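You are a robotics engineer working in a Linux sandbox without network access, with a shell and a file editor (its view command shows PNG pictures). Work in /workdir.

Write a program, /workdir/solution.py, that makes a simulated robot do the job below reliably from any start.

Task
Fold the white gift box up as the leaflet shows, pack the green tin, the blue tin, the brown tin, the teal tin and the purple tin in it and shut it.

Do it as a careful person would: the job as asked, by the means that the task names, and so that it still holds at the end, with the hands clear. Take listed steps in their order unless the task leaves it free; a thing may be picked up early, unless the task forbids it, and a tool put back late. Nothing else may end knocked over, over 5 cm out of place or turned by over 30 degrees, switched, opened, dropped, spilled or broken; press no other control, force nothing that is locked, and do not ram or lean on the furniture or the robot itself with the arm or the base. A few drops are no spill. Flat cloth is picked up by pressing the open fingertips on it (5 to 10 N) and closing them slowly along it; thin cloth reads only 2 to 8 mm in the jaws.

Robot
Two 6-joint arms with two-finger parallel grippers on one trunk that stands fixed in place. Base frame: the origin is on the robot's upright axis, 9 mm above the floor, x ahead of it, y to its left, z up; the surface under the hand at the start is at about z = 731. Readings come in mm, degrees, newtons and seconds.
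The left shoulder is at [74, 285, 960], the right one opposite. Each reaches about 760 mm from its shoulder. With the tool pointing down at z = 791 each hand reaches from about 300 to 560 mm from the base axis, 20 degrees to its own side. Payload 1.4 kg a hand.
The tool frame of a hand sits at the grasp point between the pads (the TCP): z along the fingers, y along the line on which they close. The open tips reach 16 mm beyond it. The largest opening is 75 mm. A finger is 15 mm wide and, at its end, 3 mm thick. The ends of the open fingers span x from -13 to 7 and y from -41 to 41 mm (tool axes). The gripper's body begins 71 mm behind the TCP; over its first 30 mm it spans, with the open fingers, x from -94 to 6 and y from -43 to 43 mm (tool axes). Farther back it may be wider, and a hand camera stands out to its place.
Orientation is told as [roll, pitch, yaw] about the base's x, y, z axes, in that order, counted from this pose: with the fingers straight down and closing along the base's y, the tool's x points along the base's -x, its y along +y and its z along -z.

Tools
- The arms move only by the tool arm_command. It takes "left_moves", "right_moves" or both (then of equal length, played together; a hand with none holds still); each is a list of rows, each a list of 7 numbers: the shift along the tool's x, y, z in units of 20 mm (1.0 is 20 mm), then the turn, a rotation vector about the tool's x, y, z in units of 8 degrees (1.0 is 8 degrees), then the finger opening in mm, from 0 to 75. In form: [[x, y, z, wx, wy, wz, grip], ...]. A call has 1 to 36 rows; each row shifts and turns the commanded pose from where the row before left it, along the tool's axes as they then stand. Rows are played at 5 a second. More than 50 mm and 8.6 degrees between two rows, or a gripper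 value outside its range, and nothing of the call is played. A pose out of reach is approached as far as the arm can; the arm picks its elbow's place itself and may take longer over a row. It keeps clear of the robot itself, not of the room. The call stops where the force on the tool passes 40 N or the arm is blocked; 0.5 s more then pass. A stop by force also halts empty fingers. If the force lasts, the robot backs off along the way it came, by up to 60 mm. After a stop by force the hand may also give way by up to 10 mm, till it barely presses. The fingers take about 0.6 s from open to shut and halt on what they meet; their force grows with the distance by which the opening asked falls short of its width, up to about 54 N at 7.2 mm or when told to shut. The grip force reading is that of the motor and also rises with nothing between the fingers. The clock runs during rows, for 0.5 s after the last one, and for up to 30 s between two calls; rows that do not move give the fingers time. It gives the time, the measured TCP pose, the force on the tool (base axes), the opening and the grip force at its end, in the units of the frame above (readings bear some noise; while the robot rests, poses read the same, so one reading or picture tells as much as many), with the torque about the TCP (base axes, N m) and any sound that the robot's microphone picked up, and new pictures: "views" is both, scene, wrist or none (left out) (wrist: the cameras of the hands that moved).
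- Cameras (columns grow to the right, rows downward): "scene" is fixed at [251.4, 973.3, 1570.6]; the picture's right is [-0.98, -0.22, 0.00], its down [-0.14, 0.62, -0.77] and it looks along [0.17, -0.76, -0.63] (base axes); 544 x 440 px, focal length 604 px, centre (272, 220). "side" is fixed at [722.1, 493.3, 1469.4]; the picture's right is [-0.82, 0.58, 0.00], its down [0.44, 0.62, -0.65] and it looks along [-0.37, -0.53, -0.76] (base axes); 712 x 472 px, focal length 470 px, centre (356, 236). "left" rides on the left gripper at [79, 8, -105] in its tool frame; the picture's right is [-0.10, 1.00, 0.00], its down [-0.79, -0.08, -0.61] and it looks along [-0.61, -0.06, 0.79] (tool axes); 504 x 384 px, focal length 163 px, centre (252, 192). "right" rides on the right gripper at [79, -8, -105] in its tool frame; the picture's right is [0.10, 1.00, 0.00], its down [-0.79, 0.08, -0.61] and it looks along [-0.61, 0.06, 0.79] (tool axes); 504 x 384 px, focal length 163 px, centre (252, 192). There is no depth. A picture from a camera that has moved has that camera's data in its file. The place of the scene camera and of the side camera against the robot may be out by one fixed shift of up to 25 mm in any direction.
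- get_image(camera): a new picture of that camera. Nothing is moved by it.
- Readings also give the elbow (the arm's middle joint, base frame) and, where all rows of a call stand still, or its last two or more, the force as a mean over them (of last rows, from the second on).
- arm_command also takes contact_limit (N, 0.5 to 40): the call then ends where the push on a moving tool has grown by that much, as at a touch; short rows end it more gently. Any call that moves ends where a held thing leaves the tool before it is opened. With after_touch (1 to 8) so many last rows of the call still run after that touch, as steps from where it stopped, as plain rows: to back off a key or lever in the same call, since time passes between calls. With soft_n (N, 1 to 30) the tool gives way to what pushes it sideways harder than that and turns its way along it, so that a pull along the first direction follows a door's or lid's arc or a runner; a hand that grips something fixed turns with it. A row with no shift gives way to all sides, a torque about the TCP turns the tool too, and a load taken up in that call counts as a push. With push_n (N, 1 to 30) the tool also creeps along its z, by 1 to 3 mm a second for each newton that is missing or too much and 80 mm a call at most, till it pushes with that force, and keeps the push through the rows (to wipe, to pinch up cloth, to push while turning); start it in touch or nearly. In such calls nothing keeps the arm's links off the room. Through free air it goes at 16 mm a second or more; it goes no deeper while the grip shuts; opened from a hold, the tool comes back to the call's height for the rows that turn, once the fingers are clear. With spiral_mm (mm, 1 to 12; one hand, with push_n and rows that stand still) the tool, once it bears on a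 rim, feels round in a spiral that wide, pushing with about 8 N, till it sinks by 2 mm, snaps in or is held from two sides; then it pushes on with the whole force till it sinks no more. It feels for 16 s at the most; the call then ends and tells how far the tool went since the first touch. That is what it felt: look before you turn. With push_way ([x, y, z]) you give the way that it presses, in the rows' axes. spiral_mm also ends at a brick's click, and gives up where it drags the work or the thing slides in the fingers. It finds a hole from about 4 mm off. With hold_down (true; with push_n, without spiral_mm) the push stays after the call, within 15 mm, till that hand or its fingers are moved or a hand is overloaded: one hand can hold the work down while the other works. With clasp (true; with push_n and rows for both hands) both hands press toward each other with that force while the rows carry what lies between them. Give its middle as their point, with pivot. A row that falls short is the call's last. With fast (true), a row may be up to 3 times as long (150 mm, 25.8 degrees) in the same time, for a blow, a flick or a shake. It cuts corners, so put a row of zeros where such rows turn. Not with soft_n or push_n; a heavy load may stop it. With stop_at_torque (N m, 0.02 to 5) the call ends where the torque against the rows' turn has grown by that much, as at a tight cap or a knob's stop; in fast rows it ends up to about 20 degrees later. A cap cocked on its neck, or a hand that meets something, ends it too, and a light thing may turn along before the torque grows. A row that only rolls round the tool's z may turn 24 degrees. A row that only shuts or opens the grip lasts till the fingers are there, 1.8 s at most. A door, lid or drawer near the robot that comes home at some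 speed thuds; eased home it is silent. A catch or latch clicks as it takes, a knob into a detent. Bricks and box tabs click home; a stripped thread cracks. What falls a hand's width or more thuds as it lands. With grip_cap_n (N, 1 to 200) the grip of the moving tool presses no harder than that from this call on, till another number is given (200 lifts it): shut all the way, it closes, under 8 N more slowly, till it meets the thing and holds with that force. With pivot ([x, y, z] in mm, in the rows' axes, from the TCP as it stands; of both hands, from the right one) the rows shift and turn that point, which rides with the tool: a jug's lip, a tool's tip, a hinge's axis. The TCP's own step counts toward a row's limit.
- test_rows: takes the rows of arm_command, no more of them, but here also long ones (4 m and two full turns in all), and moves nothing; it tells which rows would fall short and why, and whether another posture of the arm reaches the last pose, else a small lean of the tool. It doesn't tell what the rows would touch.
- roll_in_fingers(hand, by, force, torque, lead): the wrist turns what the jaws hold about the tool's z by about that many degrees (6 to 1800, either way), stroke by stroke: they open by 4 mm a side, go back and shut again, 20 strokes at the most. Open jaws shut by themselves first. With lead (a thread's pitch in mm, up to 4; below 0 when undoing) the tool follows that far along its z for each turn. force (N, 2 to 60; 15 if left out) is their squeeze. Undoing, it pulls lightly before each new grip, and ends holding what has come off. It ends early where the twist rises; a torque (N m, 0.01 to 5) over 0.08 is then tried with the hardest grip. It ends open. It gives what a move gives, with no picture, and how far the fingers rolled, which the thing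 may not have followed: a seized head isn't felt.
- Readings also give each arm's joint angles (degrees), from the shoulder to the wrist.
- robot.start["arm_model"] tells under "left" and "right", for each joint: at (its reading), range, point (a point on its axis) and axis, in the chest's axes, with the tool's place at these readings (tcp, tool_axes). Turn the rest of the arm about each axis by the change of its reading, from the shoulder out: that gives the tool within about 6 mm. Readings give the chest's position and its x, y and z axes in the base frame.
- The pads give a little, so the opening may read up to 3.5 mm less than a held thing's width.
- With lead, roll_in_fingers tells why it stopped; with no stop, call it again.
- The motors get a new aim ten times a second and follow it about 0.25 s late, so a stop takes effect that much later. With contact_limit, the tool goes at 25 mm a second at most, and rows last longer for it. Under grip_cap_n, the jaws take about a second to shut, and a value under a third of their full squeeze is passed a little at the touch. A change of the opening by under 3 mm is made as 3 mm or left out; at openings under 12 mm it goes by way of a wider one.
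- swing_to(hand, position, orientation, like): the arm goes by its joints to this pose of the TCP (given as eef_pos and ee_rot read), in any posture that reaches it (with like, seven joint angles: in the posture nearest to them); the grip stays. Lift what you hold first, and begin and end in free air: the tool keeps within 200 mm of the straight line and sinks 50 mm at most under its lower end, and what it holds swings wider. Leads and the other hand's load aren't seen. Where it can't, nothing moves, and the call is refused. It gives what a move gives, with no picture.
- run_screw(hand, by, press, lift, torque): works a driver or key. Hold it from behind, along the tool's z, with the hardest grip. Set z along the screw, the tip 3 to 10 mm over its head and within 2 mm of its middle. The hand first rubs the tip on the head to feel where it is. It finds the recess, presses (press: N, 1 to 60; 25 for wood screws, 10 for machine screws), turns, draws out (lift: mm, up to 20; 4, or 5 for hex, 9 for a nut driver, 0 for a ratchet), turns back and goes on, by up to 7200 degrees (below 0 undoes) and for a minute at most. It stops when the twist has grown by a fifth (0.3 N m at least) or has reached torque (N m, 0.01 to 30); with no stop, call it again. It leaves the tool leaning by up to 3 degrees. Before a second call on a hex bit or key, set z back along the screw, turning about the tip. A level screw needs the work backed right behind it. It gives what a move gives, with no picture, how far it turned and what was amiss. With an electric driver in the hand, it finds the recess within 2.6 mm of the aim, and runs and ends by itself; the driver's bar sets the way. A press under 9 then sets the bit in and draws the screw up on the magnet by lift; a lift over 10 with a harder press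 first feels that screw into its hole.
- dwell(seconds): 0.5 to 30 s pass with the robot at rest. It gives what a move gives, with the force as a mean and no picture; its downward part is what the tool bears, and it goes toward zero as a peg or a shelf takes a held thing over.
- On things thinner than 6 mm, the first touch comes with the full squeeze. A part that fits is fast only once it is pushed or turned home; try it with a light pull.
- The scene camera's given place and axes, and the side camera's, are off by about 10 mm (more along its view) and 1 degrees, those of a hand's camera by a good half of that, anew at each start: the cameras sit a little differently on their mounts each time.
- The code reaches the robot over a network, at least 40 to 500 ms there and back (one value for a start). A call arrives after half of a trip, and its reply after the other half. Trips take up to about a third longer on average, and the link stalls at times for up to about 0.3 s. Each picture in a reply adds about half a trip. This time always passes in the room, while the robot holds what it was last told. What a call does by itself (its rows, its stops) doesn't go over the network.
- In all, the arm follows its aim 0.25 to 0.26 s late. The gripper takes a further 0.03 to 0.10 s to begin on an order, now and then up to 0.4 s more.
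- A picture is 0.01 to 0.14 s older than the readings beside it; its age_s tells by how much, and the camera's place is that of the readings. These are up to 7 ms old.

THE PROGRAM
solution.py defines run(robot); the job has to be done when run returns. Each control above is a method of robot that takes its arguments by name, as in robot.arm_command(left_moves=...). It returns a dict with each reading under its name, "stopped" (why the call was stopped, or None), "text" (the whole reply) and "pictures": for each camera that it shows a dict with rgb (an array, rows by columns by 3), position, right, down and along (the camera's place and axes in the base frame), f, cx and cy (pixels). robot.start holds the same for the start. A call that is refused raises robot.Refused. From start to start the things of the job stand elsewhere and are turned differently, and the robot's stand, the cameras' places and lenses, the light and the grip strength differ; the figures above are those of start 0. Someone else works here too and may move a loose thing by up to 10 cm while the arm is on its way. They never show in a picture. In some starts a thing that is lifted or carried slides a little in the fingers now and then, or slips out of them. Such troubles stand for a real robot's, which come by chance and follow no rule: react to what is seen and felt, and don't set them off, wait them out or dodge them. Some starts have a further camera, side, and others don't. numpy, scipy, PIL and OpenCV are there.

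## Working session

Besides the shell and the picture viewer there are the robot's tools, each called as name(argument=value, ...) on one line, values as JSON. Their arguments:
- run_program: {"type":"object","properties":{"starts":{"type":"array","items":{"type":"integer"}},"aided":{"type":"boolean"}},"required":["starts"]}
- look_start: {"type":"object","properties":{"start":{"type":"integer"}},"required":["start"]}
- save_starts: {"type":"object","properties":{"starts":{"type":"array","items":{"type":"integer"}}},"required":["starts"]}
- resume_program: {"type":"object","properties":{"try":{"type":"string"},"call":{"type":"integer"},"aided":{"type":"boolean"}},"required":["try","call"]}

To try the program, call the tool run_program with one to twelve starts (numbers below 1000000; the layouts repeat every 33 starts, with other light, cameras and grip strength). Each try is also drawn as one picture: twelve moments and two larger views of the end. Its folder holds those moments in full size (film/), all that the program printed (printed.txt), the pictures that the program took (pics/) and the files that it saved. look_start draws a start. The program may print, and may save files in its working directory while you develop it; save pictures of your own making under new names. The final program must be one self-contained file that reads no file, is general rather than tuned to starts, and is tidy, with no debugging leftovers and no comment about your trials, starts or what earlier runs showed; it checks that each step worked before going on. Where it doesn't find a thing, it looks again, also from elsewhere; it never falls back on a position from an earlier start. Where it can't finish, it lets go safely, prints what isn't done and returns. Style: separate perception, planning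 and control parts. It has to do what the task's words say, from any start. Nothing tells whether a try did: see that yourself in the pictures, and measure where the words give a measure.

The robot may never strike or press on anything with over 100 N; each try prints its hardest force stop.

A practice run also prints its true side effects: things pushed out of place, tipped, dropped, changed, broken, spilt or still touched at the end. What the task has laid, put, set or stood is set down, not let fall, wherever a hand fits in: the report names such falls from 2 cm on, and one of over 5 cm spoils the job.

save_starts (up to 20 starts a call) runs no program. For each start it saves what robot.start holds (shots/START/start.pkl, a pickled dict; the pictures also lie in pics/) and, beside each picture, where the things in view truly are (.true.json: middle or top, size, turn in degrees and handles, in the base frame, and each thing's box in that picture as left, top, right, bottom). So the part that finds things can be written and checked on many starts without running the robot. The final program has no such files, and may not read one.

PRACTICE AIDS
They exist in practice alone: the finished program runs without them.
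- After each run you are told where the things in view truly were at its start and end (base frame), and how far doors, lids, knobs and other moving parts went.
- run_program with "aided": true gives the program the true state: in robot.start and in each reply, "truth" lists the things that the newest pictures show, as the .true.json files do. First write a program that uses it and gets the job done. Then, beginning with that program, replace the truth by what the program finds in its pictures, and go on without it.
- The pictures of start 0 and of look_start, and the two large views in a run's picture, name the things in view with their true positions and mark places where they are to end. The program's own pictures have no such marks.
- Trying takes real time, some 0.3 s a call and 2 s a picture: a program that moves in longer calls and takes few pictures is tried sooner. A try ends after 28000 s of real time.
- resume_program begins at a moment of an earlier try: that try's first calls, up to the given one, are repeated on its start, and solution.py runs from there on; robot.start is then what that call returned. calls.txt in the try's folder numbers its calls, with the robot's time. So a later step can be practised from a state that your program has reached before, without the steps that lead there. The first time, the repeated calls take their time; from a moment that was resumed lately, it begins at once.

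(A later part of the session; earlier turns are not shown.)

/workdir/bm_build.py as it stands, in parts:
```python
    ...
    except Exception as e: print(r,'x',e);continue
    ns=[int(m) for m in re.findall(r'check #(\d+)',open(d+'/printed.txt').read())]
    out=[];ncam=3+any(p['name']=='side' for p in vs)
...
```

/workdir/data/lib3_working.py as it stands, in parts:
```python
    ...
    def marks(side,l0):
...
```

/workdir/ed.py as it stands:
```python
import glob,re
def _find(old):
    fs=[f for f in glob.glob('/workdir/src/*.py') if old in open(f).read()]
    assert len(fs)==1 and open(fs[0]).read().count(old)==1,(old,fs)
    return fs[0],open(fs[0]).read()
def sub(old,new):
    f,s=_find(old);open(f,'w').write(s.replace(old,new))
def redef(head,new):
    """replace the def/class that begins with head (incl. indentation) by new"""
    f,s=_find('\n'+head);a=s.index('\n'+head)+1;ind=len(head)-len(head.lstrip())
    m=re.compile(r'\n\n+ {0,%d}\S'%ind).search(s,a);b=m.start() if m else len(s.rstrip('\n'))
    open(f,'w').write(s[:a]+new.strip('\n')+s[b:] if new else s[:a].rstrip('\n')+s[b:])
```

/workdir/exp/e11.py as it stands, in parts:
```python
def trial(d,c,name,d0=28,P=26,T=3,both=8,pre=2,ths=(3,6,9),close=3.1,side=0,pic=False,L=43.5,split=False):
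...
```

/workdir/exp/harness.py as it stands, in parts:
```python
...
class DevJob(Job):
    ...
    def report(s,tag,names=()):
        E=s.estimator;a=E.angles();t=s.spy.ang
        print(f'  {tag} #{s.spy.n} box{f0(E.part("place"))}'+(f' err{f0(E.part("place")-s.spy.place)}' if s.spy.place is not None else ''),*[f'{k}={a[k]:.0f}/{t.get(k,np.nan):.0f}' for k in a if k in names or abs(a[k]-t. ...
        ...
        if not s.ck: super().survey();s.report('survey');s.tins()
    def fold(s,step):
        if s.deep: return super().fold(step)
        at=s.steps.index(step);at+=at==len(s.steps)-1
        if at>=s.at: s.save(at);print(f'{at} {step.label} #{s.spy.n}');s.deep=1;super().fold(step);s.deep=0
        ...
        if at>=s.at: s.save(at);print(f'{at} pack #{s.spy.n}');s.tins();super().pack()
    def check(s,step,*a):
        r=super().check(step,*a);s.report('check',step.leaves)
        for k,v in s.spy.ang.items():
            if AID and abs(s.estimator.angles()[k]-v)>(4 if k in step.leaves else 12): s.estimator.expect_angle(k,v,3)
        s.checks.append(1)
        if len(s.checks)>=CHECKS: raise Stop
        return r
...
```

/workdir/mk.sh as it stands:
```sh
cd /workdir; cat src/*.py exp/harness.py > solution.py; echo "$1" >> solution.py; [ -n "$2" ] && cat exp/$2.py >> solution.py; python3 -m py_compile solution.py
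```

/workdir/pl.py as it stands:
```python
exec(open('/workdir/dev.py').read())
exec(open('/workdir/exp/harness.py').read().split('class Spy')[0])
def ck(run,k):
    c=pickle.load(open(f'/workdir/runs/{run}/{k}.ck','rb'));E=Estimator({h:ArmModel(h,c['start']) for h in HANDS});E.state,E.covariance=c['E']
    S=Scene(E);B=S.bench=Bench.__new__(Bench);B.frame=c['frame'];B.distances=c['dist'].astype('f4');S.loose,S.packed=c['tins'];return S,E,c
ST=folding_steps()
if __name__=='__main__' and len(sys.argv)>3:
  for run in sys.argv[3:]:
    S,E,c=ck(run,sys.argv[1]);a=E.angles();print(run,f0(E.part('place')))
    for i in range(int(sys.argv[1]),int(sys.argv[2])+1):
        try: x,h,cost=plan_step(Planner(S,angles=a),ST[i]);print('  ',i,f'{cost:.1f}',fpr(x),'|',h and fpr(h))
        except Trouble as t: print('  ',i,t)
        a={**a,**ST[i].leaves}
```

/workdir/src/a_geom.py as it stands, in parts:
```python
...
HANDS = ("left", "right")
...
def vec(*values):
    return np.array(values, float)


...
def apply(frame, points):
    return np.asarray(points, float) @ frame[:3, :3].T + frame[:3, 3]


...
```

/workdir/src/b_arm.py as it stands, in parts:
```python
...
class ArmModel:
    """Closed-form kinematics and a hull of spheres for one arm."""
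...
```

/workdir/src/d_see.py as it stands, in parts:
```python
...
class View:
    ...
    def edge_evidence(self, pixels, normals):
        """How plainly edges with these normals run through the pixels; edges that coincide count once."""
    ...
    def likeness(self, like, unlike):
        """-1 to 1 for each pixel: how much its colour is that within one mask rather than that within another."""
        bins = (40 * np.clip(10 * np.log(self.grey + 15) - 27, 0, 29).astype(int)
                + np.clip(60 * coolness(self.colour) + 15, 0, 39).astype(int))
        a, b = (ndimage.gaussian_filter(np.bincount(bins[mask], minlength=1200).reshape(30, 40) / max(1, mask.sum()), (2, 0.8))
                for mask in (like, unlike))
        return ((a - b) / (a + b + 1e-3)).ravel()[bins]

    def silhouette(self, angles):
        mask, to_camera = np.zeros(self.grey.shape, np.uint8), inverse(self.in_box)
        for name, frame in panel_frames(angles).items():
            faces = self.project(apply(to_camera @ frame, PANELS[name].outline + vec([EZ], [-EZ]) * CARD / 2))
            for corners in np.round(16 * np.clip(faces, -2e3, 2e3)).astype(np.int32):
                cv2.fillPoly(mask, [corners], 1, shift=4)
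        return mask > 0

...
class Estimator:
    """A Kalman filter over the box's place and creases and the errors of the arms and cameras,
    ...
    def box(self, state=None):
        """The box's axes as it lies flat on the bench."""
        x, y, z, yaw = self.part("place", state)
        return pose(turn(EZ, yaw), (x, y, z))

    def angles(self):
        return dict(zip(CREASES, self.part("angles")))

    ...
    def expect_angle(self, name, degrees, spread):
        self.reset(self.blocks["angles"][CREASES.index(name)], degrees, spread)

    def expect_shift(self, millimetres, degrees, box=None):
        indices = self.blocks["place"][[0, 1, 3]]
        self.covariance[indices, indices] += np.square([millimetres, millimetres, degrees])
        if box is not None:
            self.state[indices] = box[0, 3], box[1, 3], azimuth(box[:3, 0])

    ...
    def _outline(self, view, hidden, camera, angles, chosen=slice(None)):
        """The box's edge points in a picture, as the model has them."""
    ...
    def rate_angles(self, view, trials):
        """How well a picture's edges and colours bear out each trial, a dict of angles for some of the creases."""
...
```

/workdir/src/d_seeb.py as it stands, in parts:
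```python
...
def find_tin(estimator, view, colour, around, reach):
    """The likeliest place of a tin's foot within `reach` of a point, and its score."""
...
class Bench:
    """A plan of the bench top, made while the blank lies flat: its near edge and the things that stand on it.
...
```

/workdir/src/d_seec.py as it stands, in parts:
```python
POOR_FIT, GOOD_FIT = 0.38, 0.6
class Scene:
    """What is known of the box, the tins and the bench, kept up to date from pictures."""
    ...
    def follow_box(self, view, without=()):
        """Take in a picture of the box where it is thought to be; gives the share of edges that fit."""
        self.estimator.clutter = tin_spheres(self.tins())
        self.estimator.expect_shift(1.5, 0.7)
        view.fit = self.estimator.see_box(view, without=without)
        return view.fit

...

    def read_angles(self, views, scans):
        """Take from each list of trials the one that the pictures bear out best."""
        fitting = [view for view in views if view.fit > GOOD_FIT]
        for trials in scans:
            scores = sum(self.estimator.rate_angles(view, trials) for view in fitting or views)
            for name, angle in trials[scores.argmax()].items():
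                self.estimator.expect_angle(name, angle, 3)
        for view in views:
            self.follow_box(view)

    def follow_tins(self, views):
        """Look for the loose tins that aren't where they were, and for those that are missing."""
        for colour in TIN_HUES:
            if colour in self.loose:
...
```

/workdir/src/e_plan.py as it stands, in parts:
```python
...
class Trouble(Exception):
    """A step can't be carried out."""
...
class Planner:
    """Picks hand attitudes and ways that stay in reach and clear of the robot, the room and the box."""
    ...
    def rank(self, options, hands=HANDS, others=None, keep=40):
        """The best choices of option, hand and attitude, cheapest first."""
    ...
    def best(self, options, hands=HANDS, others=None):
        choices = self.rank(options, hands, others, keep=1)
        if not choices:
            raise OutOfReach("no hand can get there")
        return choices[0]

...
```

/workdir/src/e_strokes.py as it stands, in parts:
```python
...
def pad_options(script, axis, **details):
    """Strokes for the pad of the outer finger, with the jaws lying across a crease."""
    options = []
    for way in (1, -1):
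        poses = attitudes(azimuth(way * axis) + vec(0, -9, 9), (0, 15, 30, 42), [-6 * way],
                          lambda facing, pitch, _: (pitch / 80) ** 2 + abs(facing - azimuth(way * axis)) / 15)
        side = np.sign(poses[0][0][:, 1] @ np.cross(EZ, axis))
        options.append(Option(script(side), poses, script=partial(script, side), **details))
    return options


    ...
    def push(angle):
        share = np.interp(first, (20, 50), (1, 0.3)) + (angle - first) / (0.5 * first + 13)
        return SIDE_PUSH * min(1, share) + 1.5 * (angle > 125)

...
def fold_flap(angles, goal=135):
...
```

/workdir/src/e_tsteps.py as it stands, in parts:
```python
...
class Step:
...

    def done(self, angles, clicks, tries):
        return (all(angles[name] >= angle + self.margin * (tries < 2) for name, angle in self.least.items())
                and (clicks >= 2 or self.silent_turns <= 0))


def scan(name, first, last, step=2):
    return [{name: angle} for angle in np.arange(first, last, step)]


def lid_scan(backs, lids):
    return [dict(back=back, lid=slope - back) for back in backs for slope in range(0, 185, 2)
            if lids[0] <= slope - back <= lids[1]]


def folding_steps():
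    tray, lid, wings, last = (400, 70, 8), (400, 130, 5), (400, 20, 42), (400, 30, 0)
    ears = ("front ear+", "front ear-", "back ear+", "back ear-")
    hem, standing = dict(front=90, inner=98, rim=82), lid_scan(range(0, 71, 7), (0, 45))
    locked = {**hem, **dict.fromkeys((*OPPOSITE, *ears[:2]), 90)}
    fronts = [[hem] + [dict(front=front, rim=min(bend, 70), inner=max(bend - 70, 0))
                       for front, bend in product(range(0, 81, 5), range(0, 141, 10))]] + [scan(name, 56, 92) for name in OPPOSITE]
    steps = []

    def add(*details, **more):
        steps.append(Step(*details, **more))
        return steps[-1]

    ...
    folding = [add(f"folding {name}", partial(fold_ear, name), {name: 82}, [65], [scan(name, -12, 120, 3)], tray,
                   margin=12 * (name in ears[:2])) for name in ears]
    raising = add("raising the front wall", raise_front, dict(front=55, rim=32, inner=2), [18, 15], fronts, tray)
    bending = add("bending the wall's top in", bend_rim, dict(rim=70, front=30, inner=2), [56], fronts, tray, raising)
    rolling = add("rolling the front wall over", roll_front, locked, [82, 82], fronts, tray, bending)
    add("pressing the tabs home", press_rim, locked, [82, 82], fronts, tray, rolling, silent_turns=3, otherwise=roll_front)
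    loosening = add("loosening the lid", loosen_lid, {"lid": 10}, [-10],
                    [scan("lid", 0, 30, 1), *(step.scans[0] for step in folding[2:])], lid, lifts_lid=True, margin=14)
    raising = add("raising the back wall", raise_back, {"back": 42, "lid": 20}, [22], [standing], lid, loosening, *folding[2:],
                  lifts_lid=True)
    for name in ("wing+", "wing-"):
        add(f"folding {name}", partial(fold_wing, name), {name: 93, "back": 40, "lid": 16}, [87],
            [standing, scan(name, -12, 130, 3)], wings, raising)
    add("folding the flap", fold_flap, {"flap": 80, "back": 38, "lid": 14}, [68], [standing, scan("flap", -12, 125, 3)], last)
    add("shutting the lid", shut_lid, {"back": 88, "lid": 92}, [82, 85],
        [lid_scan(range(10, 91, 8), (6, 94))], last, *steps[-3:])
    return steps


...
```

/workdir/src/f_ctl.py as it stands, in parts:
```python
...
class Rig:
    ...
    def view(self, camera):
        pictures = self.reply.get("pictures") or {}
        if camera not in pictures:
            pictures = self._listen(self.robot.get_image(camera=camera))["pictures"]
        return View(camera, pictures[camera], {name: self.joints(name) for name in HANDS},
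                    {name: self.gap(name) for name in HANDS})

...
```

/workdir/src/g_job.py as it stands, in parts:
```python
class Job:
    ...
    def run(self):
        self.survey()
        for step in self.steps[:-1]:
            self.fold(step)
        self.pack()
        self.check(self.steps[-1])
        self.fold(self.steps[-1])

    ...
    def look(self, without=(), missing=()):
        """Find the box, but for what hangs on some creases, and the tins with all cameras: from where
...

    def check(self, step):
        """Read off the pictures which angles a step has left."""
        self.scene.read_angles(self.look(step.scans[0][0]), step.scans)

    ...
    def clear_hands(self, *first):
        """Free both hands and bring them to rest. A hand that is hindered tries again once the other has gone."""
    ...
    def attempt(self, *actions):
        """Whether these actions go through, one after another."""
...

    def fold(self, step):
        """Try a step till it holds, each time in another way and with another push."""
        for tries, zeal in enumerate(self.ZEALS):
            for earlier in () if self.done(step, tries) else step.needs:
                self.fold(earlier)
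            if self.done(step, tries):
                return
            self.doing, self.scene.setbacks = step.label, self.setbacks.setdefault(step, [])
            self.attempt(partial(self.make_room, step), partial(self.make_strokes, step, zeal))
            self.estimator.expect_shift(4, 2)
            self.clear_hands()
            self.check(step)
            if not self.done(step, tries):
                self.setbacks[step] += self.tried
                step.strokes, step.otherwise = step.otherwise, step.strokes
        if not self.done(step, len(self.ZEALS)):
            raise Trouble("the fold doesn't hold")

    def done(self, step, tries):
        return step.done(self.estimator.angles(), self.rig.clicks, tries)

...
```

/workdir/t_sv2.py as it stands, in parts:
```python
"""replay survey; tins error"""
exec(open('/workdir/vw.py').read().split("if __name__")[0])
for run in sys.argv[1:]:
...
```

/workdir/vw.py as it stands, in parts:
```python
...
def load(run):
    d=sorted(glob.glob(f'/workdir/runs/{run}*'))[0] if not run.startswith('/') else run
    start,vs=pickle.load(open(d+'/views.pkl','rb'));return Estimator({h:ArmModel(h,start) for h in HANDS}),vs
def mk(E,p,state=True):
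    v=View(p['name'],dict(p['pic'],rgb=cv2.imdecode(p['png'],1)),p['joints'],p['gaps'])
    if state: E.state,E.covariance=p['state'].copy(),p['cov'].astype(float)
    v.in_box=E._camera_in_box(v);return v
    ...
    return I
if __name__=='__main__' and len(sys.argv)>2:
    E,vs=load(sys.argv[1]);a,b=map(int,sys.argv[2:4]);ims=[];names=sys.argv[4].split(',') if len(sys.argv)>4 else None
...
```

View /workdir/v/m.png

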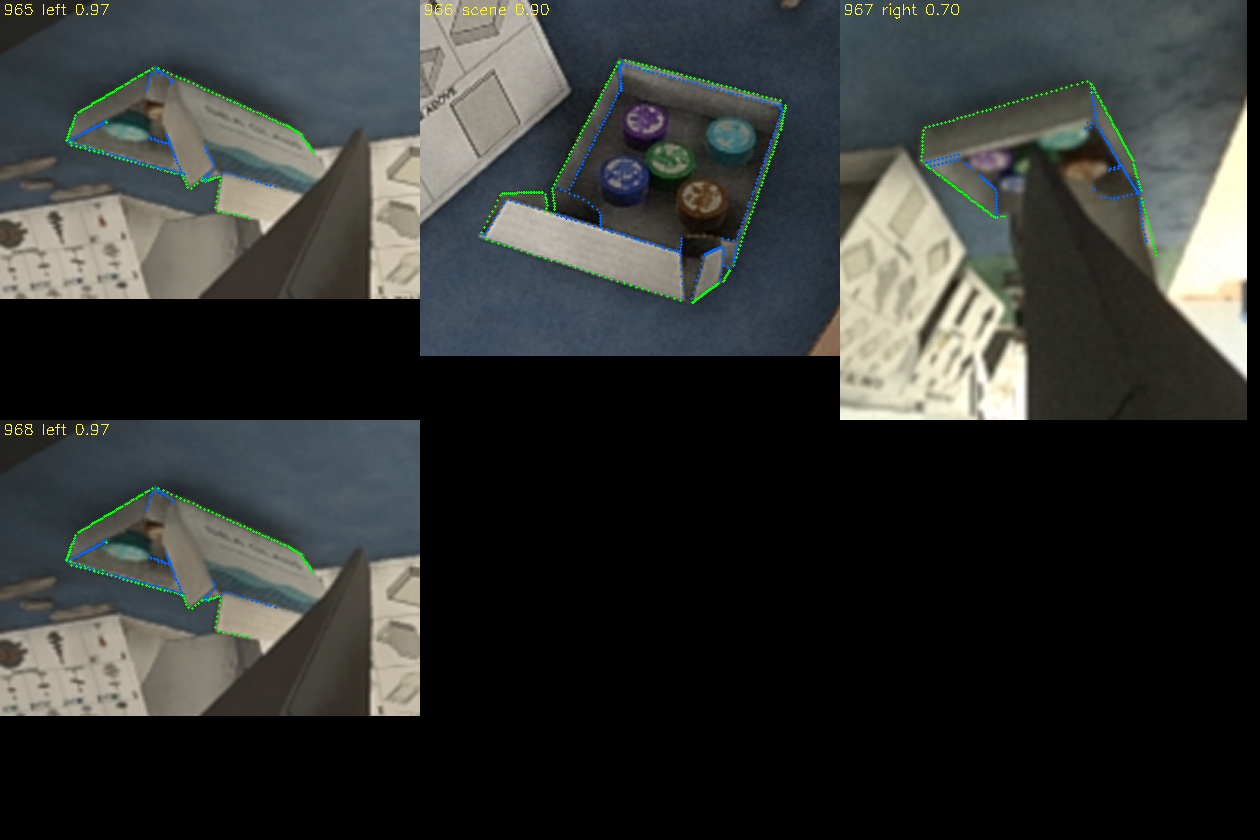

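```bash
cd /workdir && cat > t_ra.py <<'EOF'
"""t_ra.py RUN.. : lid readings at all checks from step 14 on, split into edge/colour terms -> /tmp/ra.pkl"""
exec(open('/workdir/vw.py').read().split("if __name__")[0])
import re as _re
def parts(self, view, trials):
    hidden, trials = self.hidden(view), [{**self.angles(), **trial} for trial in trials]
    sil=[view.silhouette(angles) for angles in trials]
    cover, shown = sum(s.astype(np.int16) for s in sil), hidden == 0
    sure, possible = cover == len(trials), ndimage.maximum_filter(cover > 0, 5)
    around = ndimage.maximum_filter(possible, 45) & ~possible
    card = view.likeness(ndimage.minimum_filter(sure, 5) & shown, around & shown)
    card *= shown & ~ndimage.maximum_filter(sure, 3)
    outlines = (self._outline(view, hidden, view.in_box, angles.values()) for angles in trials)
    return np.array([(view.edge_evidence(o.pixels, o.normals), 0.06 * card[s].sum()) for o, s in zip(outlines, sil)])
out=[]
for run in sys.argv[2:]:
    E,vs=load(run);txt=open(glob.glob(f'/workdir/runs/{run}*/printed.txt')[0]).read()
    if '\n14 ' not in txt: continue
    txt=txt[txt.index('\n14 '):];nc=len({p['name'] for p in vs})
    for n in _re.findall(r'check #(\d+)',txt):
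        P=[p for p in vs if p['n']<=int(n)][-nc:];V=[mk(E,p) for p in P];S=Scene(E);S.loose,S.packed=P[0]['loose'],P[0]['packed']
        for v in V: S.follow_box(v,('back','lid'))
        T=lid_scan(range(10,91,8),(6,94));R={v.name:(v.fit,parts(E,v,T)) for v in V};t=P[-1]['ang']
        out.append((run,n,P[0]['doing'],(t.get('back'),t.get('lid')),R))
pickle.dump((np.array([(t['back'],t['lid']) for t in T]),out),open(sys.argv[1],'wb'))
EOF
(python3 t_ra.py /tmp/ra1.pkl 112_start1{65,70,72,73,74} & python3 t_ra.py /tmp/ra2.pkl 112_start1{77,80,84,89,94}; wait); cat > t_ra2.py <<'EOF'
import pickle,numpy as np
np.set_printoptions(precision=0,suppress=True,linewidth=200)
T,a=pickle.load(open('/tmp/ra1.pkl','rb'));a+=pickle.load(open('/tmp/ra2.pkl','rb'))[1]
for run,n,doing,t,R in a:
    use=[k for k,(f,s) in R.items() if f>.6] or list(R);tot=sum(R[k][1].sum(1) for k in use);near=(np.abs(T-t).max(1)<9)&(abs(T.sum(1)-sum(t))<5)
    i=np.where(near,tot,-1e9).argmax();far=abs(T.sum(1)-sum(t))>12;j=np.where(far,tot,-1e9).argmax()
    if tot[i]-tot[j]<25: print(run[-3:],n,doing[:14],np.array(t),T[i],T[j],round(tot[i]-tot[j]),*[f'{k[0]}{f:.2f}{s[i]-s[j]}' for k,(f,s) in R.items()])
print(len(a))
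EOF
python3 t_ra2.py
```

```text
165 586 raising the ba [42. 29.] [34 34] [42 12] -86 s0.83[-25. -49.] r0.93[1. 1.] l0.82[-10.  -4.]
170 565 raising the ba [42. 30.] [42 26] [42 14] -84 s0.88[-30. -46.] r0.96[-2.  0.] l0.93[-5. -0.]
174 643 raising the ba [42. 30.] [34 34] [42 12] -88 s0.92[-22. -56.] r0.94[0. 1.] l0.95[-6. -5.]
177 641 raising the ba [42. 29.] [34 32] [42 12] -128 s0.89[-29. -90.] r0.58[0. 0.] l0.92[-6. -3.]
177 791 folding the fl [39. 12.] [42  8] [90 94] 20 s0.89[ 25. -24.] r0.77[3. 6.] l0.96[13. -3.]
177 968 packing the pu [37. 12.] [34 16] [90 94] 0 s0.91[ 25. -41.] r0.77[3. 4.] l0.97[11. -2.]
184 659 raising the ba [42. 35.] [34 38] [34 30] -46 s0.88[-21. -22.] r0.88[-0. -0.] l0.92[-2. -0.]
184 717 folding wing+ [40. 28.] [34 30] [50  6] -4 s0.93[-5.  4.] r0.90[-1. -2.] lnan[-2.  0.]
184 759 folding wing- [36. 32.] [34 30] [34 20] -46 s0.92[-14. -11.] r0.88[-15.  -7.] lnan[-12.   2.]
62
```

```bash
cd /workdir && python3 - <<'EOF'
exec(open('/workdir/ed.py').read())
sub('''    def done(self, angles, clicks, tries):
        return (all(angles[name] >= angle + self.margin * (tries < 2) for name, angle in self.least.items())
''','''    def done(self, angles, clicks, margin):
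        return (all(angles[name] >= angle + margin for name, angle in self.least.items())
''')
redef('    def fold(self, step):','''    def fold(self, step, exacting=True):
        """Try a step till it holds, each time in another way and with another push. The steps that prepare for it
        are made again if they have come undone or, after a failure, fall short of their margins."""
        for tries, zeal in enumerate(self.ZEALS):
            margin = step.margin if exacting and tries < 2 else 0
            for earlier in () if self.done(step, margin) else step.needs:
                self.fold(earlier, tries > 0)
            if self.done(step, margin):
                return
            self.doing, self.scene.setbacks = step.label, self.setbacks.setdefault(step, [])
            self.attempt(partial(self.make_room, step), partial(self.make_strokes, step, zeal))
            self.estimator.expect_shift(4, 2)
            self.clear_hands()
            self.check(step.scans)
            if not self.done(step, margin):
                self.setbacks[step] += self.tried
                step.strokes, step.otherwise = step.otherwise, step.strokes
        if not self.done(step, 0):
            raise Trouble("the fold doesn't hold")
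''')
sub('''    def done(self, step, tries):
        return step.done(self.estimator.angles(), self.rig.clicks, tries)''','''    def done(self, step, margin):
        return step.done(self.estimator.angles(), self.rig.clicks, margin)''')
redef('    def check(self, step):','''    def check(self, scans):
        """Read off the pictures which of these angles the creases have."""
        self.scene.read_angles(self.look(scans[0][0]), scans)
''')
sub("self.check(self.steps[-1])","self.check([OPEN_LID])")
sub('''def folding_steps():''','''OPEN_LID = lid_scan(range(0, 71, 7), (0, 60))


def folding_steps():''')
sub('''    hem, standing = dict(front=90, inner=98, rim=82), lid_scan(range(0, 71, 7), (0, 45))
''','''    hem, flaps = dict(front=90, inner=98, rim=82), scan("flap", -12, 125, 3)
''')
sub('''[22], [standing], lid''','''[22], [OPEN_LID], lid''')
sub('''"lid": 16}, [87],
            [standing, scan(name, -12, 130, 3)], wings, raising)
    add("folding the flap", fold_flap, {"flap": 80, "back": 38, "lid": 14}, [68], [standing, scan("flap", -12, 125, 3)], last)
    add("shutting the lid", shut_lid, {"back": 88, "lid": 92}, [82, 85],
        [lid_scan(range(10, 91, 8), (6, 94))], last, *steps[-3:])''','''"lid": 16}, [83],
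            [OPEN_LID, scan(name, -12, 130, 3)], wings, raising, margin=4)
    add("folding the flap", fold_flap, {"flap": 80, "back": 38, "lid": 14}, [60], [OPEN_LID, flaps], last, margin=8)
    add("shutting the lid", shut_lid, {"back": 88, "lid": 92}, [82, 85],
        [lid_scan(range(10, 91, 8), (6, 94)), flaps], last, *steps[-3:])''')
redef('    def read_angles(self, views, scans):','''    def read_angles(self, views, scans):
        """Take from each list of trials the one that the pictures bear out best. The lid isn't down while packed tins show."""
        fitting = [view for view in views if view.fit > GOOD_FIT]
        showing = sum(find_tin(self.estimator, view, colour, apply(self.estimator.box(), spot), 8)[1] > 0.7
                      for view in views for colour, spot in self.packed.items())
        for trials in scans:
            trials = [trial for trial in trials if showing < 2 or trial.get("lid", 0) < 80]
            scores = sum(self.estimator.rate_angles(view, trials) for view in fitting or views)
            for name, angle in trials[scores.argmax()].items():
                self.estimator.expect_angle(name, angle, 3)
        for view in views:
            self.follow_box(view)
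''')
s=open('exp/harness.py').read()
s=s.replace("""    def fold(s,step):
        if s.deep: return super().fold(step)""","""    def fold(s,step,*a):
        if s.deep: return super().fold(step,*a)""")
s=s.replace("""    def check(s,step,*a):
        r=super().check(step,*a);s.report('check',step.leaves)""","""    def check(s,scans):
        step=next((t for t in s.steps if t.scans is scans and t.label==s.doing),s.steps[-1]);r=super().check(scans);s.report('check',step.leaves)""")
open('exp/harness.py','w').write(s)
EOF
./mk.sh "RESUME=[('108_start156',19),('108_start145',19),('108_start158',19)];CHECKS=5;WEAK=[0.0];GAP=60" weak
```

```text
(no output)
```

resume_program(try="108_start145", call=863, aided=true)

```text
start 145: the program ran to its end; ended at 1752 s after 73 calls; force stops 0; side effects: none; picture: runs/113_start145/film.png
truly, at the start (base frame, mm): white gift box middle [396.0, 85.0, 734.0], turned 10.0 degrees; tin middle [497.0, -228.0, 745.0], turned 92.0 degrees; white gift box inside top [396.0, 87.0, 735.0], turned 10.0 degrees; tin middle [368.0, -167.0, 745.0], turned 95.0 degrees; tin middle [617.0, -100.0, 745.0], turned 101.0 degrees; tin middle [593.0, -221.0, 745.0], turned 12.0 degrees; tin middle [479.0, -140.0, 745.0], turned -96.0 degrees; white gift box left side middle [285.0, 66.0, 734.0], turned to 0.0 degrees (shut 90.0, open 0.0); white gift box left back ear middle [265.0, 182.0, 734.0], turned to 0.0 degrees (shut 90.0, open 0.0); white gift box back wall middle [376.0, 202.0, 734.0], turned to -0.0 degrees (shut 90.0, open 0.0); white gift box left front ear middle [305.0, -52.0, 734.0], turned to 0.0 degrees (shut 90.0, open 0.0); driftwood stick middle [253.0, -344.0, 741.0], turned -105.0 degrees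; white gift box front wall middle [416.0, -31.0, 734.0], turned to -0.0 degrees (shut 90.0, open 0.0); driftwood stick middle [309.0, -372.0, 741.0], turned -104.0 degrees; driftwood stick middle [373.0, -360.0, 741.0], turned -100.0 degrees; white gift box wall top middle [421.0, -56.0, 734.0], turned to 0.0 degrees (shut 90.0, open 0.0)
truly, at the end (base frame, mm): white gift box middle [411.0, 17.0, 734.0], turned 1.0 degrees; tin middle [360.0, 65.0, 748.0], turned 90.0 degrees; white gift box inside top [411.0, 19.0, 735.0], turned 1.0 degrees; tin middle [410.0, 20.0, 748.0], turned 96.0 degrees; tin middle [458.0, -23.0, 748.0], turned 60.0 degrees; tin middle [455.0, 69.0, 748.0], turned 10.0 degrees; tin middle [364.0, -28.0, 748.0], turned -99.0 degrees; driftwood stick middle [309.0, -372.0, 741.0], turned -104.0 degrees; driftwood stick middle [373.0, -360.0, 741.0], turned -100.0 degrees; driftwood stick middle [253.0, -344.0, 741.0], turned -105.0 degrees; driftwood stick middle [424.0, -407.0, 741.0], turned -108.0 degrees; driftwood stick middle [487.0, -401.0, 741.0], turned -101.0 degrees; stone tree base middle [334.0, -562.0, 862.0], turned -102.0 degrees; white gift box left lid wing middle [324.0, 97.0, 854.0], turned to 92.3 degrees (shut 90.0, open 0.0); white gift box lid middle [410.0, 114.0, 856.0], turned to 54.9 degrees (shut 90.0, open 0.0); white gift box lid flap middle [410.0, 75.0, 954.0], turned to 33.5 degrees (shut 90.0, open 0.0)
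truly, parts that move: white gift box left side turns from 90 (shut) to 0 (open) degrees: 0 at the start, 0 to 88.9 on the way, 88.9 at the end; white gift box left back ear turns from 90 (shut) to 0 (open) degrees: 0 at the start, 0 to 90 on the way, 86 at the end; white gift box back wall turns from 90 (shut) to 0 (open) degrees: -0 at the start, -0 to 90.6 on the way, 52 at the end; white gift box left front ear turns from 90 (shut) to 0 (open) degrees: 0 at the start, 0 to 0 on the way, 0 at the end; white gift box front wall turns from 90 (shut) to 0 (open) degrees: -0 at the start, -0 to 90.2 on the way, 89.3 at the end; white gift box wall top turns from 90 (shut) to 0 (open) degrees: 0 at the start, 0 to 86.7 on the way, 86 at the end; white gift box lid flap turns from 90 (shut) to 0 (open) degrees: 80.3 at the start, -3.2 to 80.3 on the way, 33.5 at the end; white gift box left lid wing turns from 90 (shut) to 0 (open) degrees: 92.5 at the start, 92.3 to 92.5 on the way, 92.3 at the end
                                                                                                                                                                                                                                                                                                                                                                                                                                                                                                                                                                                                                                                                                                                                                                                                                                                                                                                                                                                                                                                                                                                                                                                                                                                                                                                                                                                                                                           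                                                                                                                                                                                                                                                                                                                                                                                                                                                                                                                                                                                                                                                                                                                                                                                                                                                                                                                                                                                                                                                                                                                                                       .
```

```bash
cd /workdir && cut -c1-220 runs/113*/printed.txt | head -40
```

```text
  check #867 box[405 36 727 4] err[-7 8 -5 1] front ear+=81/90 front ear-=97/90 back=29/32 lid=17/13
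19 shutting the lid #867
    l[0 255](0,15,-50) #870 
weak
     miss [ 1.8 -1.1  1.8]
     miss [1.3 0.6 1.6]
     miss [4.6 1.3 3.9]
    r[0 4](0,15,-4) #875 
  check #903 box[405 27 728 5] err[-8 10 -4 2] front ear+=81/90 front ear-=97/90 back=55/52 lid=54/55 flap=54/34
  goal [405 27 1] []
    r[0 -93](-0,-0,0) #906 
  moved #924 box[404 28 728 2] err[-7 11 -4 1] front ear+=81/90 front ear-=97/90 flap=53/34
folding the flap: the two hands can't get there together
  check #928 box[404 26 728 2] err[-7 9 -4 1] front ear+=80/90 front ear-=97/90 back=54/52 lid=53/55 flap=35/34
  goal [404 26 2] []
folding the flap: the two hands can't get there together
  check #932 box[403 24 728 2] err[-8 7 -4 1] front ear+=80/90 front ear-=97/90 back=51/52 lid=57/55 flap=30/34
  goal [403 24 2] []
folding the flap: the two hands can't get there together
  check #936 box[403 23 728 2] err[-8 6 -4 1] front ear+=80/90 front ear-=97/90 back=51/52 lid=57/55 flap=32/34
END 261s 405M cpu 137s calls 936 views 27 every row is in reach
                                                                                                                                                                                                                            
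```

```bash
cd /workdir && cat t_plan.py | head -20; cat > /tmp/t.py <<'EOF'
exec(open('/workdir/dev.py').read())
def ld(run,k):
    ck=pickle.load(open(f'/workdir/runs/{run}/{k}.ck','rb'));E=Estimator({h:ArmModel(h,ck['start']) for h in HANDS});E.state,E.covariance=ck['E'];S=Scene(E)
    B=S.bench=Bench.__new__(Bench);B.frame=ck['frame'];B.distances=ck['dist'].astype('f4');S.loose,S.packed=ck['tins'];return E,S
for run in ('108_start145','112_start172','112_start189','112_start174'):
  E,S=ld(run,19)
  for flap in (34,10):
    A={**E.angles(),'back':52,'lid':55,'flap':flap};P=Planner(S,angles=A);o,h=fold_flap(A)
    print(run,flap,[(c.hand,round(c.cost,1),c.marks[0].point.round(),{k:round(v) for k,v in c.least.items() if v<3}) for c in P.rank(o,keep=1)[:3]],len(P.rank(h)))
EOF
python3 /tmp/t.py
```

```text
"""t_plan.py RUN,ck[,x,y,yaw] ... : plan view"""
exec(open('/workdir/pl.py').read().split("if __name__")[0])
def planview(S,goals=(),tag=''):
    E=S.estimator;k=.5;P=lambda p:(int((650-p[1])*k),int((850-p[0])*k))
    yy,xx=np.meshgrid(650-np.arange(600)/k,850-np.arange(400)/k);pts=np.dstack([xx,yy,0*xx+E.box()[2,3]])
    I=np.full((400,600,3),230,np.uint8);I[S.bench.inset(pts)<0]=150;I[(xx<160)&(abs(yy)<450)]-=40;I[S.bench.room(pts)<1]=(90,90,200);I[S.bench.room(pts+100*EZ)<1]=(40,40,120)
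    for B,col in [(E.box(),(0,0,0))]+[(g,(0,150,0)) for g in goals]:
        for n,F in panel_frames(E.angles()).items(): cv2.polylines(I,[np.array([P(p) for p in apply(B@F,PANELS[n].outline)])],True,col,1)
    for c,p in S.loose.items(): cv2.circle(I,P(p),12,(200,0,0),1);cv2.putText(I,c[:2],(P(p)[0]-8,P(p)[1]+4),0,.4,(200,0,0))
    cv2.putText(I,tag,(3,14),0,.5,(0,0,0));return I
if __name__=='__main__':
    ims=[]
    for a in sys.argv[1:]:
        r,k,*g=a.split(',');S,E,c=ck(r,k);g=list(map(float,g));ims.append(planview(S,[pose(turn(EZ,g[2]),(*g[:2],0))] if g else [],r))
    grid(ims,2)
108_start145 34 [] 141
108_start145 10 [] 144
112_start172 34 [] 118
112_start172 10 [] 125
112_start189 34 [] 123
112_start189 10 [] 132
112_start174 34 [] 135
112_start174 10 [] 138
```

```bash
cd /workdir && python3 - <<'EOF'
exec(open('/workdir/ed.py').read())
sub('''    options = []
    for end, ahead, rise in product((-1, 0, 1), (0, 20, 40, 55), (-5, -18)):''','''    options, too_steep = [], max(0, angles["back"] + angles["lid"] - 60)
    for end, ahead, rise in product((-1, 0, 1), (0, 20, 40, 55), vec(-5, -18) - too_steep):''')
EOF
python3 /tmp/t.py
```

```text
108_start145 34 [] 141
108_start145 10 [] 144
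112_start172 34 [('right', np.float64(1.0), array([  0.,  60., 218.]), {'reach': 0}), ('right', np.float64(1.0), array([  0.,  60., 218.]), {'reach': 0}), ('right', np.float64(1.2), array([  0.,  60., 218.]), {'reach': 0})] 118
112_start172 10 [('right', np.float64(1.1), array([  0.,  64., 221.]), {'reach': 0}), ('right', np.float64(1.1), array([  0.,  64., 221.]), {'reach': 0}), ('right', np.float64(1.2), array([  0.,  64., 221.]), {'reach': 0})] 125
112_start189 34 [('right', np.float64(1.2), array([  0.,  60., 218.]), {'reach': 0}), ('right', np.float64(1.4), array([  0.,  60., 218.]), {'reach': 0}), ('right', np.float64(1.6), array([  0.,  60., 218.]), {'reach': 0})] 123
112_start189 10 [('right', np.float64(1.4), array([  0.,  64., 221.]), {'reach': 0}), ('right', np.float64(1.6), array([  0.,  64., 221.]), {'reach': 0}), ('right', np.float64(1.7), array([  0.,  64., 221.]), {'reach': 0})] 132
112_start174 34 [] 135
112_start174 10 [] 138
```

```bash
cd /workdir && ./mk.sh "RESUME=[('108_start156',19),('108_start145',19),('108_start158',19)];CHECKS=6;WEAK=[0.0];GAP=60" weak
```

```text
(no output)
```

resume_program(try="108_start145", call=863, aided=true)

```text
start 145: the program ran to its end; ended at 1781 s after 75 calls; force stops 0; side effects: none; picture: runs/114_start145/film.png
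truly, at the start (base frame, mm): white gift box middle [396.0, 85.0, 734.0], turned 10.0 degrees; tin middle [497.0, -228.0, 745.0], turned 92.0 degrees; white gift box inside top [396.0, 87.0, 735.0], turned 10.0 degrees; tin middle [368.0, -167.0, 745.0], turned 95.0 degrees; tin middle [617.0, -100.0, 745.0], turned 101.0 degrees; tin middle [593.0, -221.0, 745.0], turned 12.0 degrees; tin middle [479.0, -140.0, 745.0], turned -96.0 degrees; white gift box left side middle [285.0, 66.0, 734.0], turned to 0.0 degrees (shut 90.0, open 0.0); white gift box left back ear middle [265.0, 182.0, 734.0], turned to 0.0 degrees (shut 90.0, open 0.0); white gift box back wall middle [376.0, 202.0, 734.0], turned to -0.0 degrees (shut 90.0, open 0.0); white gift box left front ear middle [305.0, -52.0, 734.0], turned to 0.0 degrees (shut 90.0, open 0.0); driftwood stick middle [253.0, -344.0, 741.0], turned -105.0 degrees; white gift box front wall middle [416.0, -31.0, 734.0], turned to -0.0 degrees (shut 90.0, open 0.0); driftwood stick middle [309.0, -372.0, 741.0], turned -104.0 degrees; driftwood stick middle [373.0, -360.0, 741.0], turned -100.0 degrees; white gift box wall top middle [421.0, -56.0, 734.0], turned to 0.0 degrees (shut 90.0, open 0.0)
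truly, at the end (base frame, mm): white gift box middle [411.0, 15.0, 734.0], turned 1.0 degrees; tin middle [360.0, 62.0, 748.0], turned 91.0 degrees; white gift box inside top [411.0, 17.0, 735.0], turned 1.0 degrees; tin middle [410.0, 17.0, 748.0], turned 97.0 degrees; tin middle [459.0, -25.0, 748.0], turned 60.0 degrees; tin middle [455.0, 67.0, 748.0], turned 10.0 degrees; tin middle [364.0, -30.0, 748.0], turned -98.0 degrees; driftwood stick middle [309.0, -372.0, 741.0], turned -104.0 degrees; driftwood stick middle [373.0, -360.0, 741.0], turned -100.0 degrees; driftwood stick middle [253.0, -344.0, 741.0], turned -105.0 degrees; driftwood stick middle [424.0, -407.0, 741.0], turned -108.0 degrees; driftwood stick middle [487.0, -401.0, 741.0], turned -101.0 degrees; stone tree base middle [334.0, -562.0, 862.0], turned -102.0 degrees; white gift box left lid wing middle [323.0, 93.0, 853.0], turned to 92.2 degrees (shut 90.0, open 0.0); white gift box lid middle [409.0, 112.0, 855.0], turned to 55.0 degrees (shut 90.0, open 0.0); white gift box lid flap middle [410.0, 72.0, 954.0], turned to 32.2 degrees (shut 90.0, open 0.0)
truly, parts that move: white gift box left side turns from 90 (shut) to 0 (open) degrees: 0 at the start, 0 to 88.9 on the way, 88.9 at the end; white gift box left back ear turns from 90 (shut) to 0 (open) degrees: 0 at the start, 0 to 90 on the way, 86 at the end; white gift box back wall turns from 90 (shut) to 0 (open) degrees: -0 at the start, -0 to 90.6 on the way, 51.9 at the end; white gift box left front ear turns from 90 (shut) to 0 (open) degrees: 0 at the start, 0 to 0 on the way, 0 at the end; white gift box front wall turns from 90 (shut) to 0 (open) degrees: -0 at the start, -0 to 90 on the way, 89.3 at the end; white gift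 box wall top turns from 90 (shut) to 0 (open) degrees: 0 at the start, 0 to 86.9 on the way, 86.1 at the end; white gift box lid flap turns from 90 (shut) to 0 (open) degrees: 80.3 at the start, -3.4 to 80.3 on the way, 32.2 at the end; white gift box left lid wing turns from 90 (shut) to 0 (open) degrees: 92.5 at the start, 92.2 to 92.5 on the way, 92.2 at the end
                                                                                                                                                                                                                                                                                                                                                                                                                                                                                                                                                                                                                                                                                                                                                                                                                                                                                                                                                                                                                                                                                                                                                                                                                                                                                                                                                                                                                                                                                                                                                                                                                                                                                                                                                                                                                                                                                                                                                                                                                                                                                                               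                                                                                                                                                                                                                                                                                                                                                                                                                                                                                   .
```

```bash
cd /workdir && cut -c1-220 runs/114*/printed.txt | head -40
```

```text
  check #867 box[405 36 727 4] err[-7 8 -5 1] front ear+=81/90 front ear-=97/90 back=29/32 lid=17/13
19 shutting the lid #867
    l[0 255](0,15,-50) #870 
weak
     miss [ 1.5 -1.9  1.1]
     miss [0.6 0.8 1.6]
     miss [3.4 1.5 1.1]
    r[0 4](0,15,-4) #875 
  check #903 box[406 23 728 5] err[-8 10 -4 1] front ear+=81/90 front ear-=97/90 back=55/52 lid=54/55 flap=53/32
  goal [406 23 1] []
    r[0 -93](-0,-0,0) #906 
  moved #922 box[404 26 728 3] err[-7 11 -4 2] front ear+=81/90 front ear-=97/90 flap=52/32
folding the flap: the two hands can't get there together
  check #926 box[404 24 728 3] err[-7 9 -4 2] front ear+=80/90 front ear-=97/90 back=54/52 lid=53/55 flap=36/32
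  goal [404 24 3] []
folding the flap: the two hands can't get there together
  check #930 box[404 22 728 3] err[-7 7 -4 2] front ear+=80/90 front ear-=97/90 back=51/52 lid=57/55 flap=29/32
  goal [404 22 3] []
folding the flap: the two hands can't get there together
  check #934 box[404 21 728 3] err[-7 6 -4 2] front ear+=80/90 front ear-=97/90 back=51/52 lid=57/55 flap=30/32
  goal [404 21 3] []
folding the flap: the two hands can't get there together
  check #938 box[404 21 728 3] err[-7 6 -4 2] front ear+=80/90 front ear-=97/90 back=51/52 lid=57/55 flap=31/32
END 324s 413M cpu 189s calls 938 views 31 every row is in reach
                                                                                                                                                                                                                            
```

```bash
cd /workdir && python3 - <<'EOF'
exec(open('/workdir/ed.py').read())
sub('''    options, too_steep = [], max(0, angles["back"] + angles["lid"] - 60)
    for end, ahead, rise in product((-1, 0, 1), (0, 20, 40, 55), vec(-5, -18) - too_steep):''','''    options = []
    for end, ahead, rise in product((-1, 0, 1), (0, 20, 40, 55), (-5, -18)):''')
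sub('''    hem, flaps = dict(front=90, inner=98, rim=82), scan("flap", -12, 125, 3)
''','''    hem = dict(front=90, inner=98, rim=82)
''')
sub('''"lid": 16}, [83],
            [OPEN_LID, scan(name, -12, 130, 3)], wings, raising, margin=4)
    add("folding the flap", fold_flap, {"flap": 80, "back": 38, "lid": 14}, [60], [OPEN_LID, flaps], last, margin=8)
    add("shutting the lid", shut_lid, {"back": 88, "lid": 92}, [82, 85],
        [lid_scan(range(10, 91, 8), (6, 94)), flaps], last, *steps[-3:])''','''"lid": 16}, [87],
            [OPEN_LID, scan(name, -12, 130, 3)], wings, raising)
    add("folding the flap", fold_flap, {"flap": 80, "back": 38, "lid": 14}, [60], [OPEN_LID, scan("flap", -12, 125, 3)], last,
        margin=6)
    add("shutting the lid", shut_lid, {"back": 88, "lid": 92}, [82, 85], [lid_scan(range(10, 91, 8), (6, 94))], last)''')
sub('''    def fold(self, step, exacting=True):
        """Try a step till it holds, each time in another way and with another push. The steps that prepare for it
        are made again if they have come undone or, after a failure, fall short of their margins."""
''','''    def fold(self, step):
        """Try a step till it holds, each time in another way and with another push."""
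''')
sub("margin = step.margin if exacting and tries < 2 else 0","margin = step.margin if tries < 2 else 0")
sub("self.fold(earlier, tries > 0)","self.fold(earlier)")
EOF
./mk.sh ""; grep -n "^13 " -A6 runs/112_start{165,172,180,177}/printed.txt | cut -c1-190;  grep -n "^9 " -A7 runs/112_start{170,184}/printed.txt | cut -c1-190
```

```text
runs/112_start165/printed.txt:62:13 loosening the lid #492
runs/112_start165/printed.txt-63-    r[0 35](-30,-0,12) #495  0.1
runs/112_start165/printed.txt-64-    l[0 372](-0,-0,-6) #502  0.1
runs/112_start165/printed.txt-65-  check #522 box[389 76 732 6] err[4 5 -3 1] front ear-=79/90 lid=3/2
runs/112_start165/printed.txt-66-    r[0 35](-30,-0,12) #525  -0.5
runs/112_start165/printed.txt-67-    l[0 372](-0,30,-6) #532  -1.2
runs/112_start165/printed.txt-68-  check #558 box[388 76 732 5] err[2 5 -3 0] front ear-=78/90 lid=8/7
--
runs/112_start172/printed.txt:78:13 loosening the lid #647
runs/112_start172/printed.txt-79-  goal [432 166 24] []
runs/112_start172/printed.txt-80-    l[-92 0](-90,-0,0) #650 
runs/112_start172/printed.txt-81-  moved #667 box[431 165 743 24] err[-7 7 -1 1]
runs/112_start172/printed.txt-82-    r[-45 10](-60,-0,12) #670  -0.1
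runs/112_start172/printed.txt-83-    l[0 372](9,15,-6) #677  0.8
runs/112_start172/printed.txt-84-  check #697 box[432 164 743 24] err[-6 6 -1 1] lid=3/4
--
runs/112_start180/printed.txt:63:13 loosening the lid #502
runs/112_start180/printed.txt-64-    r[0 35](-60,-0,12) #505  -1.2
runs/112_start180/printed.txt-65-    l[0 372](-0,-0,-6) #512  1.4
runs/112_start180/printed.txt-66-  check #538 box[404 79 739 12] err[-14 0 0 0] front ear-=82/90 lid=1/-1
runs/112_start180/printed.txt-67-    r[0 35](-60,-0,12) #541  -0.7
runs/112_start180/printed.txt-68-    l[0 372](-0,15,-6) #548  0.1
runs/112_start180/printed.txt-69-  check #574 box[404 78 739 12] err[-14 -1 0 0] front ear-=82/90 lid=8/6
--
runs/112_start177/printed.txt:71:13 loosening the lid #561
runs/112_start177/printed.txt-72-  goal [391 114 3] []
runs/112_start177/printed.txt-73-    l[-92 0](-90,-0,0) #564 
runs/112_start177/printed.txt-74-  moved #581 box[390 113 733 3] err[-5 -5 0 -1]
runs/112_start177/printed.txt-75-    r[0 10](-30,-0,12) #584  -0.3
runs/112_start177/printed.txt-76-    l[0 372](-0,15,-6) #591  -0.2
runs/112_start177/printed.txt-77-  check #613 box[390 113 733 3] err[-5 -5 0 -1] front ear-=82/90 lid=8/-1
runs/112_start170/printed.txt:42:9 raising the front wall #331
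runs/112_start170/printed.txt-43-    l[94 60](-90,15,-1) #336 
runs/112_start170/printed.txt-44-    r[20 -202](-0,20,42) #345 
runs/112_start170/printed.txt-45-  check #378 box[377 46 743 -5] err[4 -1 -6 -1] front=35/38 rim=9/1 inner=-1/1
runs/112_start170/printed.txt-46-    l[-95 60](-90,30,1) #381 
runs/112_start170/printed.txt-47-    r[-50 -186](-0,-0,42) #396 
runs/112_start170/printed.txt-48-  check #427 box[384 45 743 -4] err[3 1 -6 -0] front=52/52 rim=31/32 inner=1/2
runs/112_start170/printed.txt-49-10 bending the wall's top in #427
--
runs/112_start184/printed.txt:46:9 raising the front wall #369
runs/112_start184/printed.txt-47-    l[94 60](-90,30,-1) #372 
runs/112_start184/printed.txt-48-    r[20 -202](0,10,42) #387 
runs/112_start184/printed.txt-49-  check #420 box[422 67 743 -0] err[-1 -6 -3 -2] front ear-=89/81 front=34/35 rim=0/1 inner=1/1
runs/112_start184/printed.txt-50-    l[93 60](-90,30,-1) #423 
runs/112_start184/printed.txt-51-    r[50 -190](0,32,42) #438 
runs/112_start184/printed.txt-52-  check #473 box[423 68 743 -0] err[1 -5 -3 -2] front ear-=89/81 front=48/52 rim=39/25 inner=-1/12
runs/112_start184/printed.txt-53-10 bending the wall's top in #473
```

```bash
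cd /workdir; sed -n 1,40p src/a_geom.py; awk 'length>120{c[FILENAME]++} END{for(f in c) print f,c[f]}' src/*.py; grep -n "DEV" src/*.py | cut -c1-150; python3 -m pyflakes --version; python3 -m black --version; python3 -m pycodestyle --version
```

```text
import re
from contextlib import suppress
from functools import partial
from itertools import accumulate, compress, product
from types import SimpleNamespace

import cv2
import numpy as np
from scipy import ndimage
from scipy.spatial.distance import cdist
from scipy.spatial.transform import Rotation

HANDS = ("left", "right")
EX, EY, EZ = np.eye(3)


# ---------------------------------------------------------------------------
# Geometry
# ---------------------------------------------------------------------------

def vec(*values):
    return np.array(values, float)


def unit(v):
    v = np.asarray(v, float)
    return v / np.maximum(np.linalg.norm(v, axis=-1, keepdims=True), 1e-12)


def turn(axis, degrees):
    """Rotation matrix about an axis."""
    return Rotation.from_rotvec(unit(axis) * np.radians(degrees)).as_matrix()


def pose(rotation=None, position=(0, 0, 0)):
    result = np.eye(4)
    if rotation is not None:
        result[:3, :3] = rotation
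    result[:3, 3] = position
    return result
src/d_see.py 6
src/e_plan.py 4
src/d_seeb.py 3
src/d_seec.py 1
src/f_ctl.py 2
src/g_job.py 9
src/e_strokes.py 30
src/c_box.py 2
src/e_tsteps.py 13
src/d_see.py:463:        self.last = (view, hidden, outline, fits)  # DEV
src/e_plan.py:200:                                            least={kind: gap[k] for kind, gap in least.items()},  # DEV
src/e_plan.py:236:                    choice.least["other arm"] = gaps[index]  # DEV
src/g_job.py:153:        state == "gripped" or print("     miss", miss @ self.estimator.box()[:3, :3])  # DEV
python3.13: No module named pyflakes
python3.13: No module named black
python3.13: No module named pycodestyle
```

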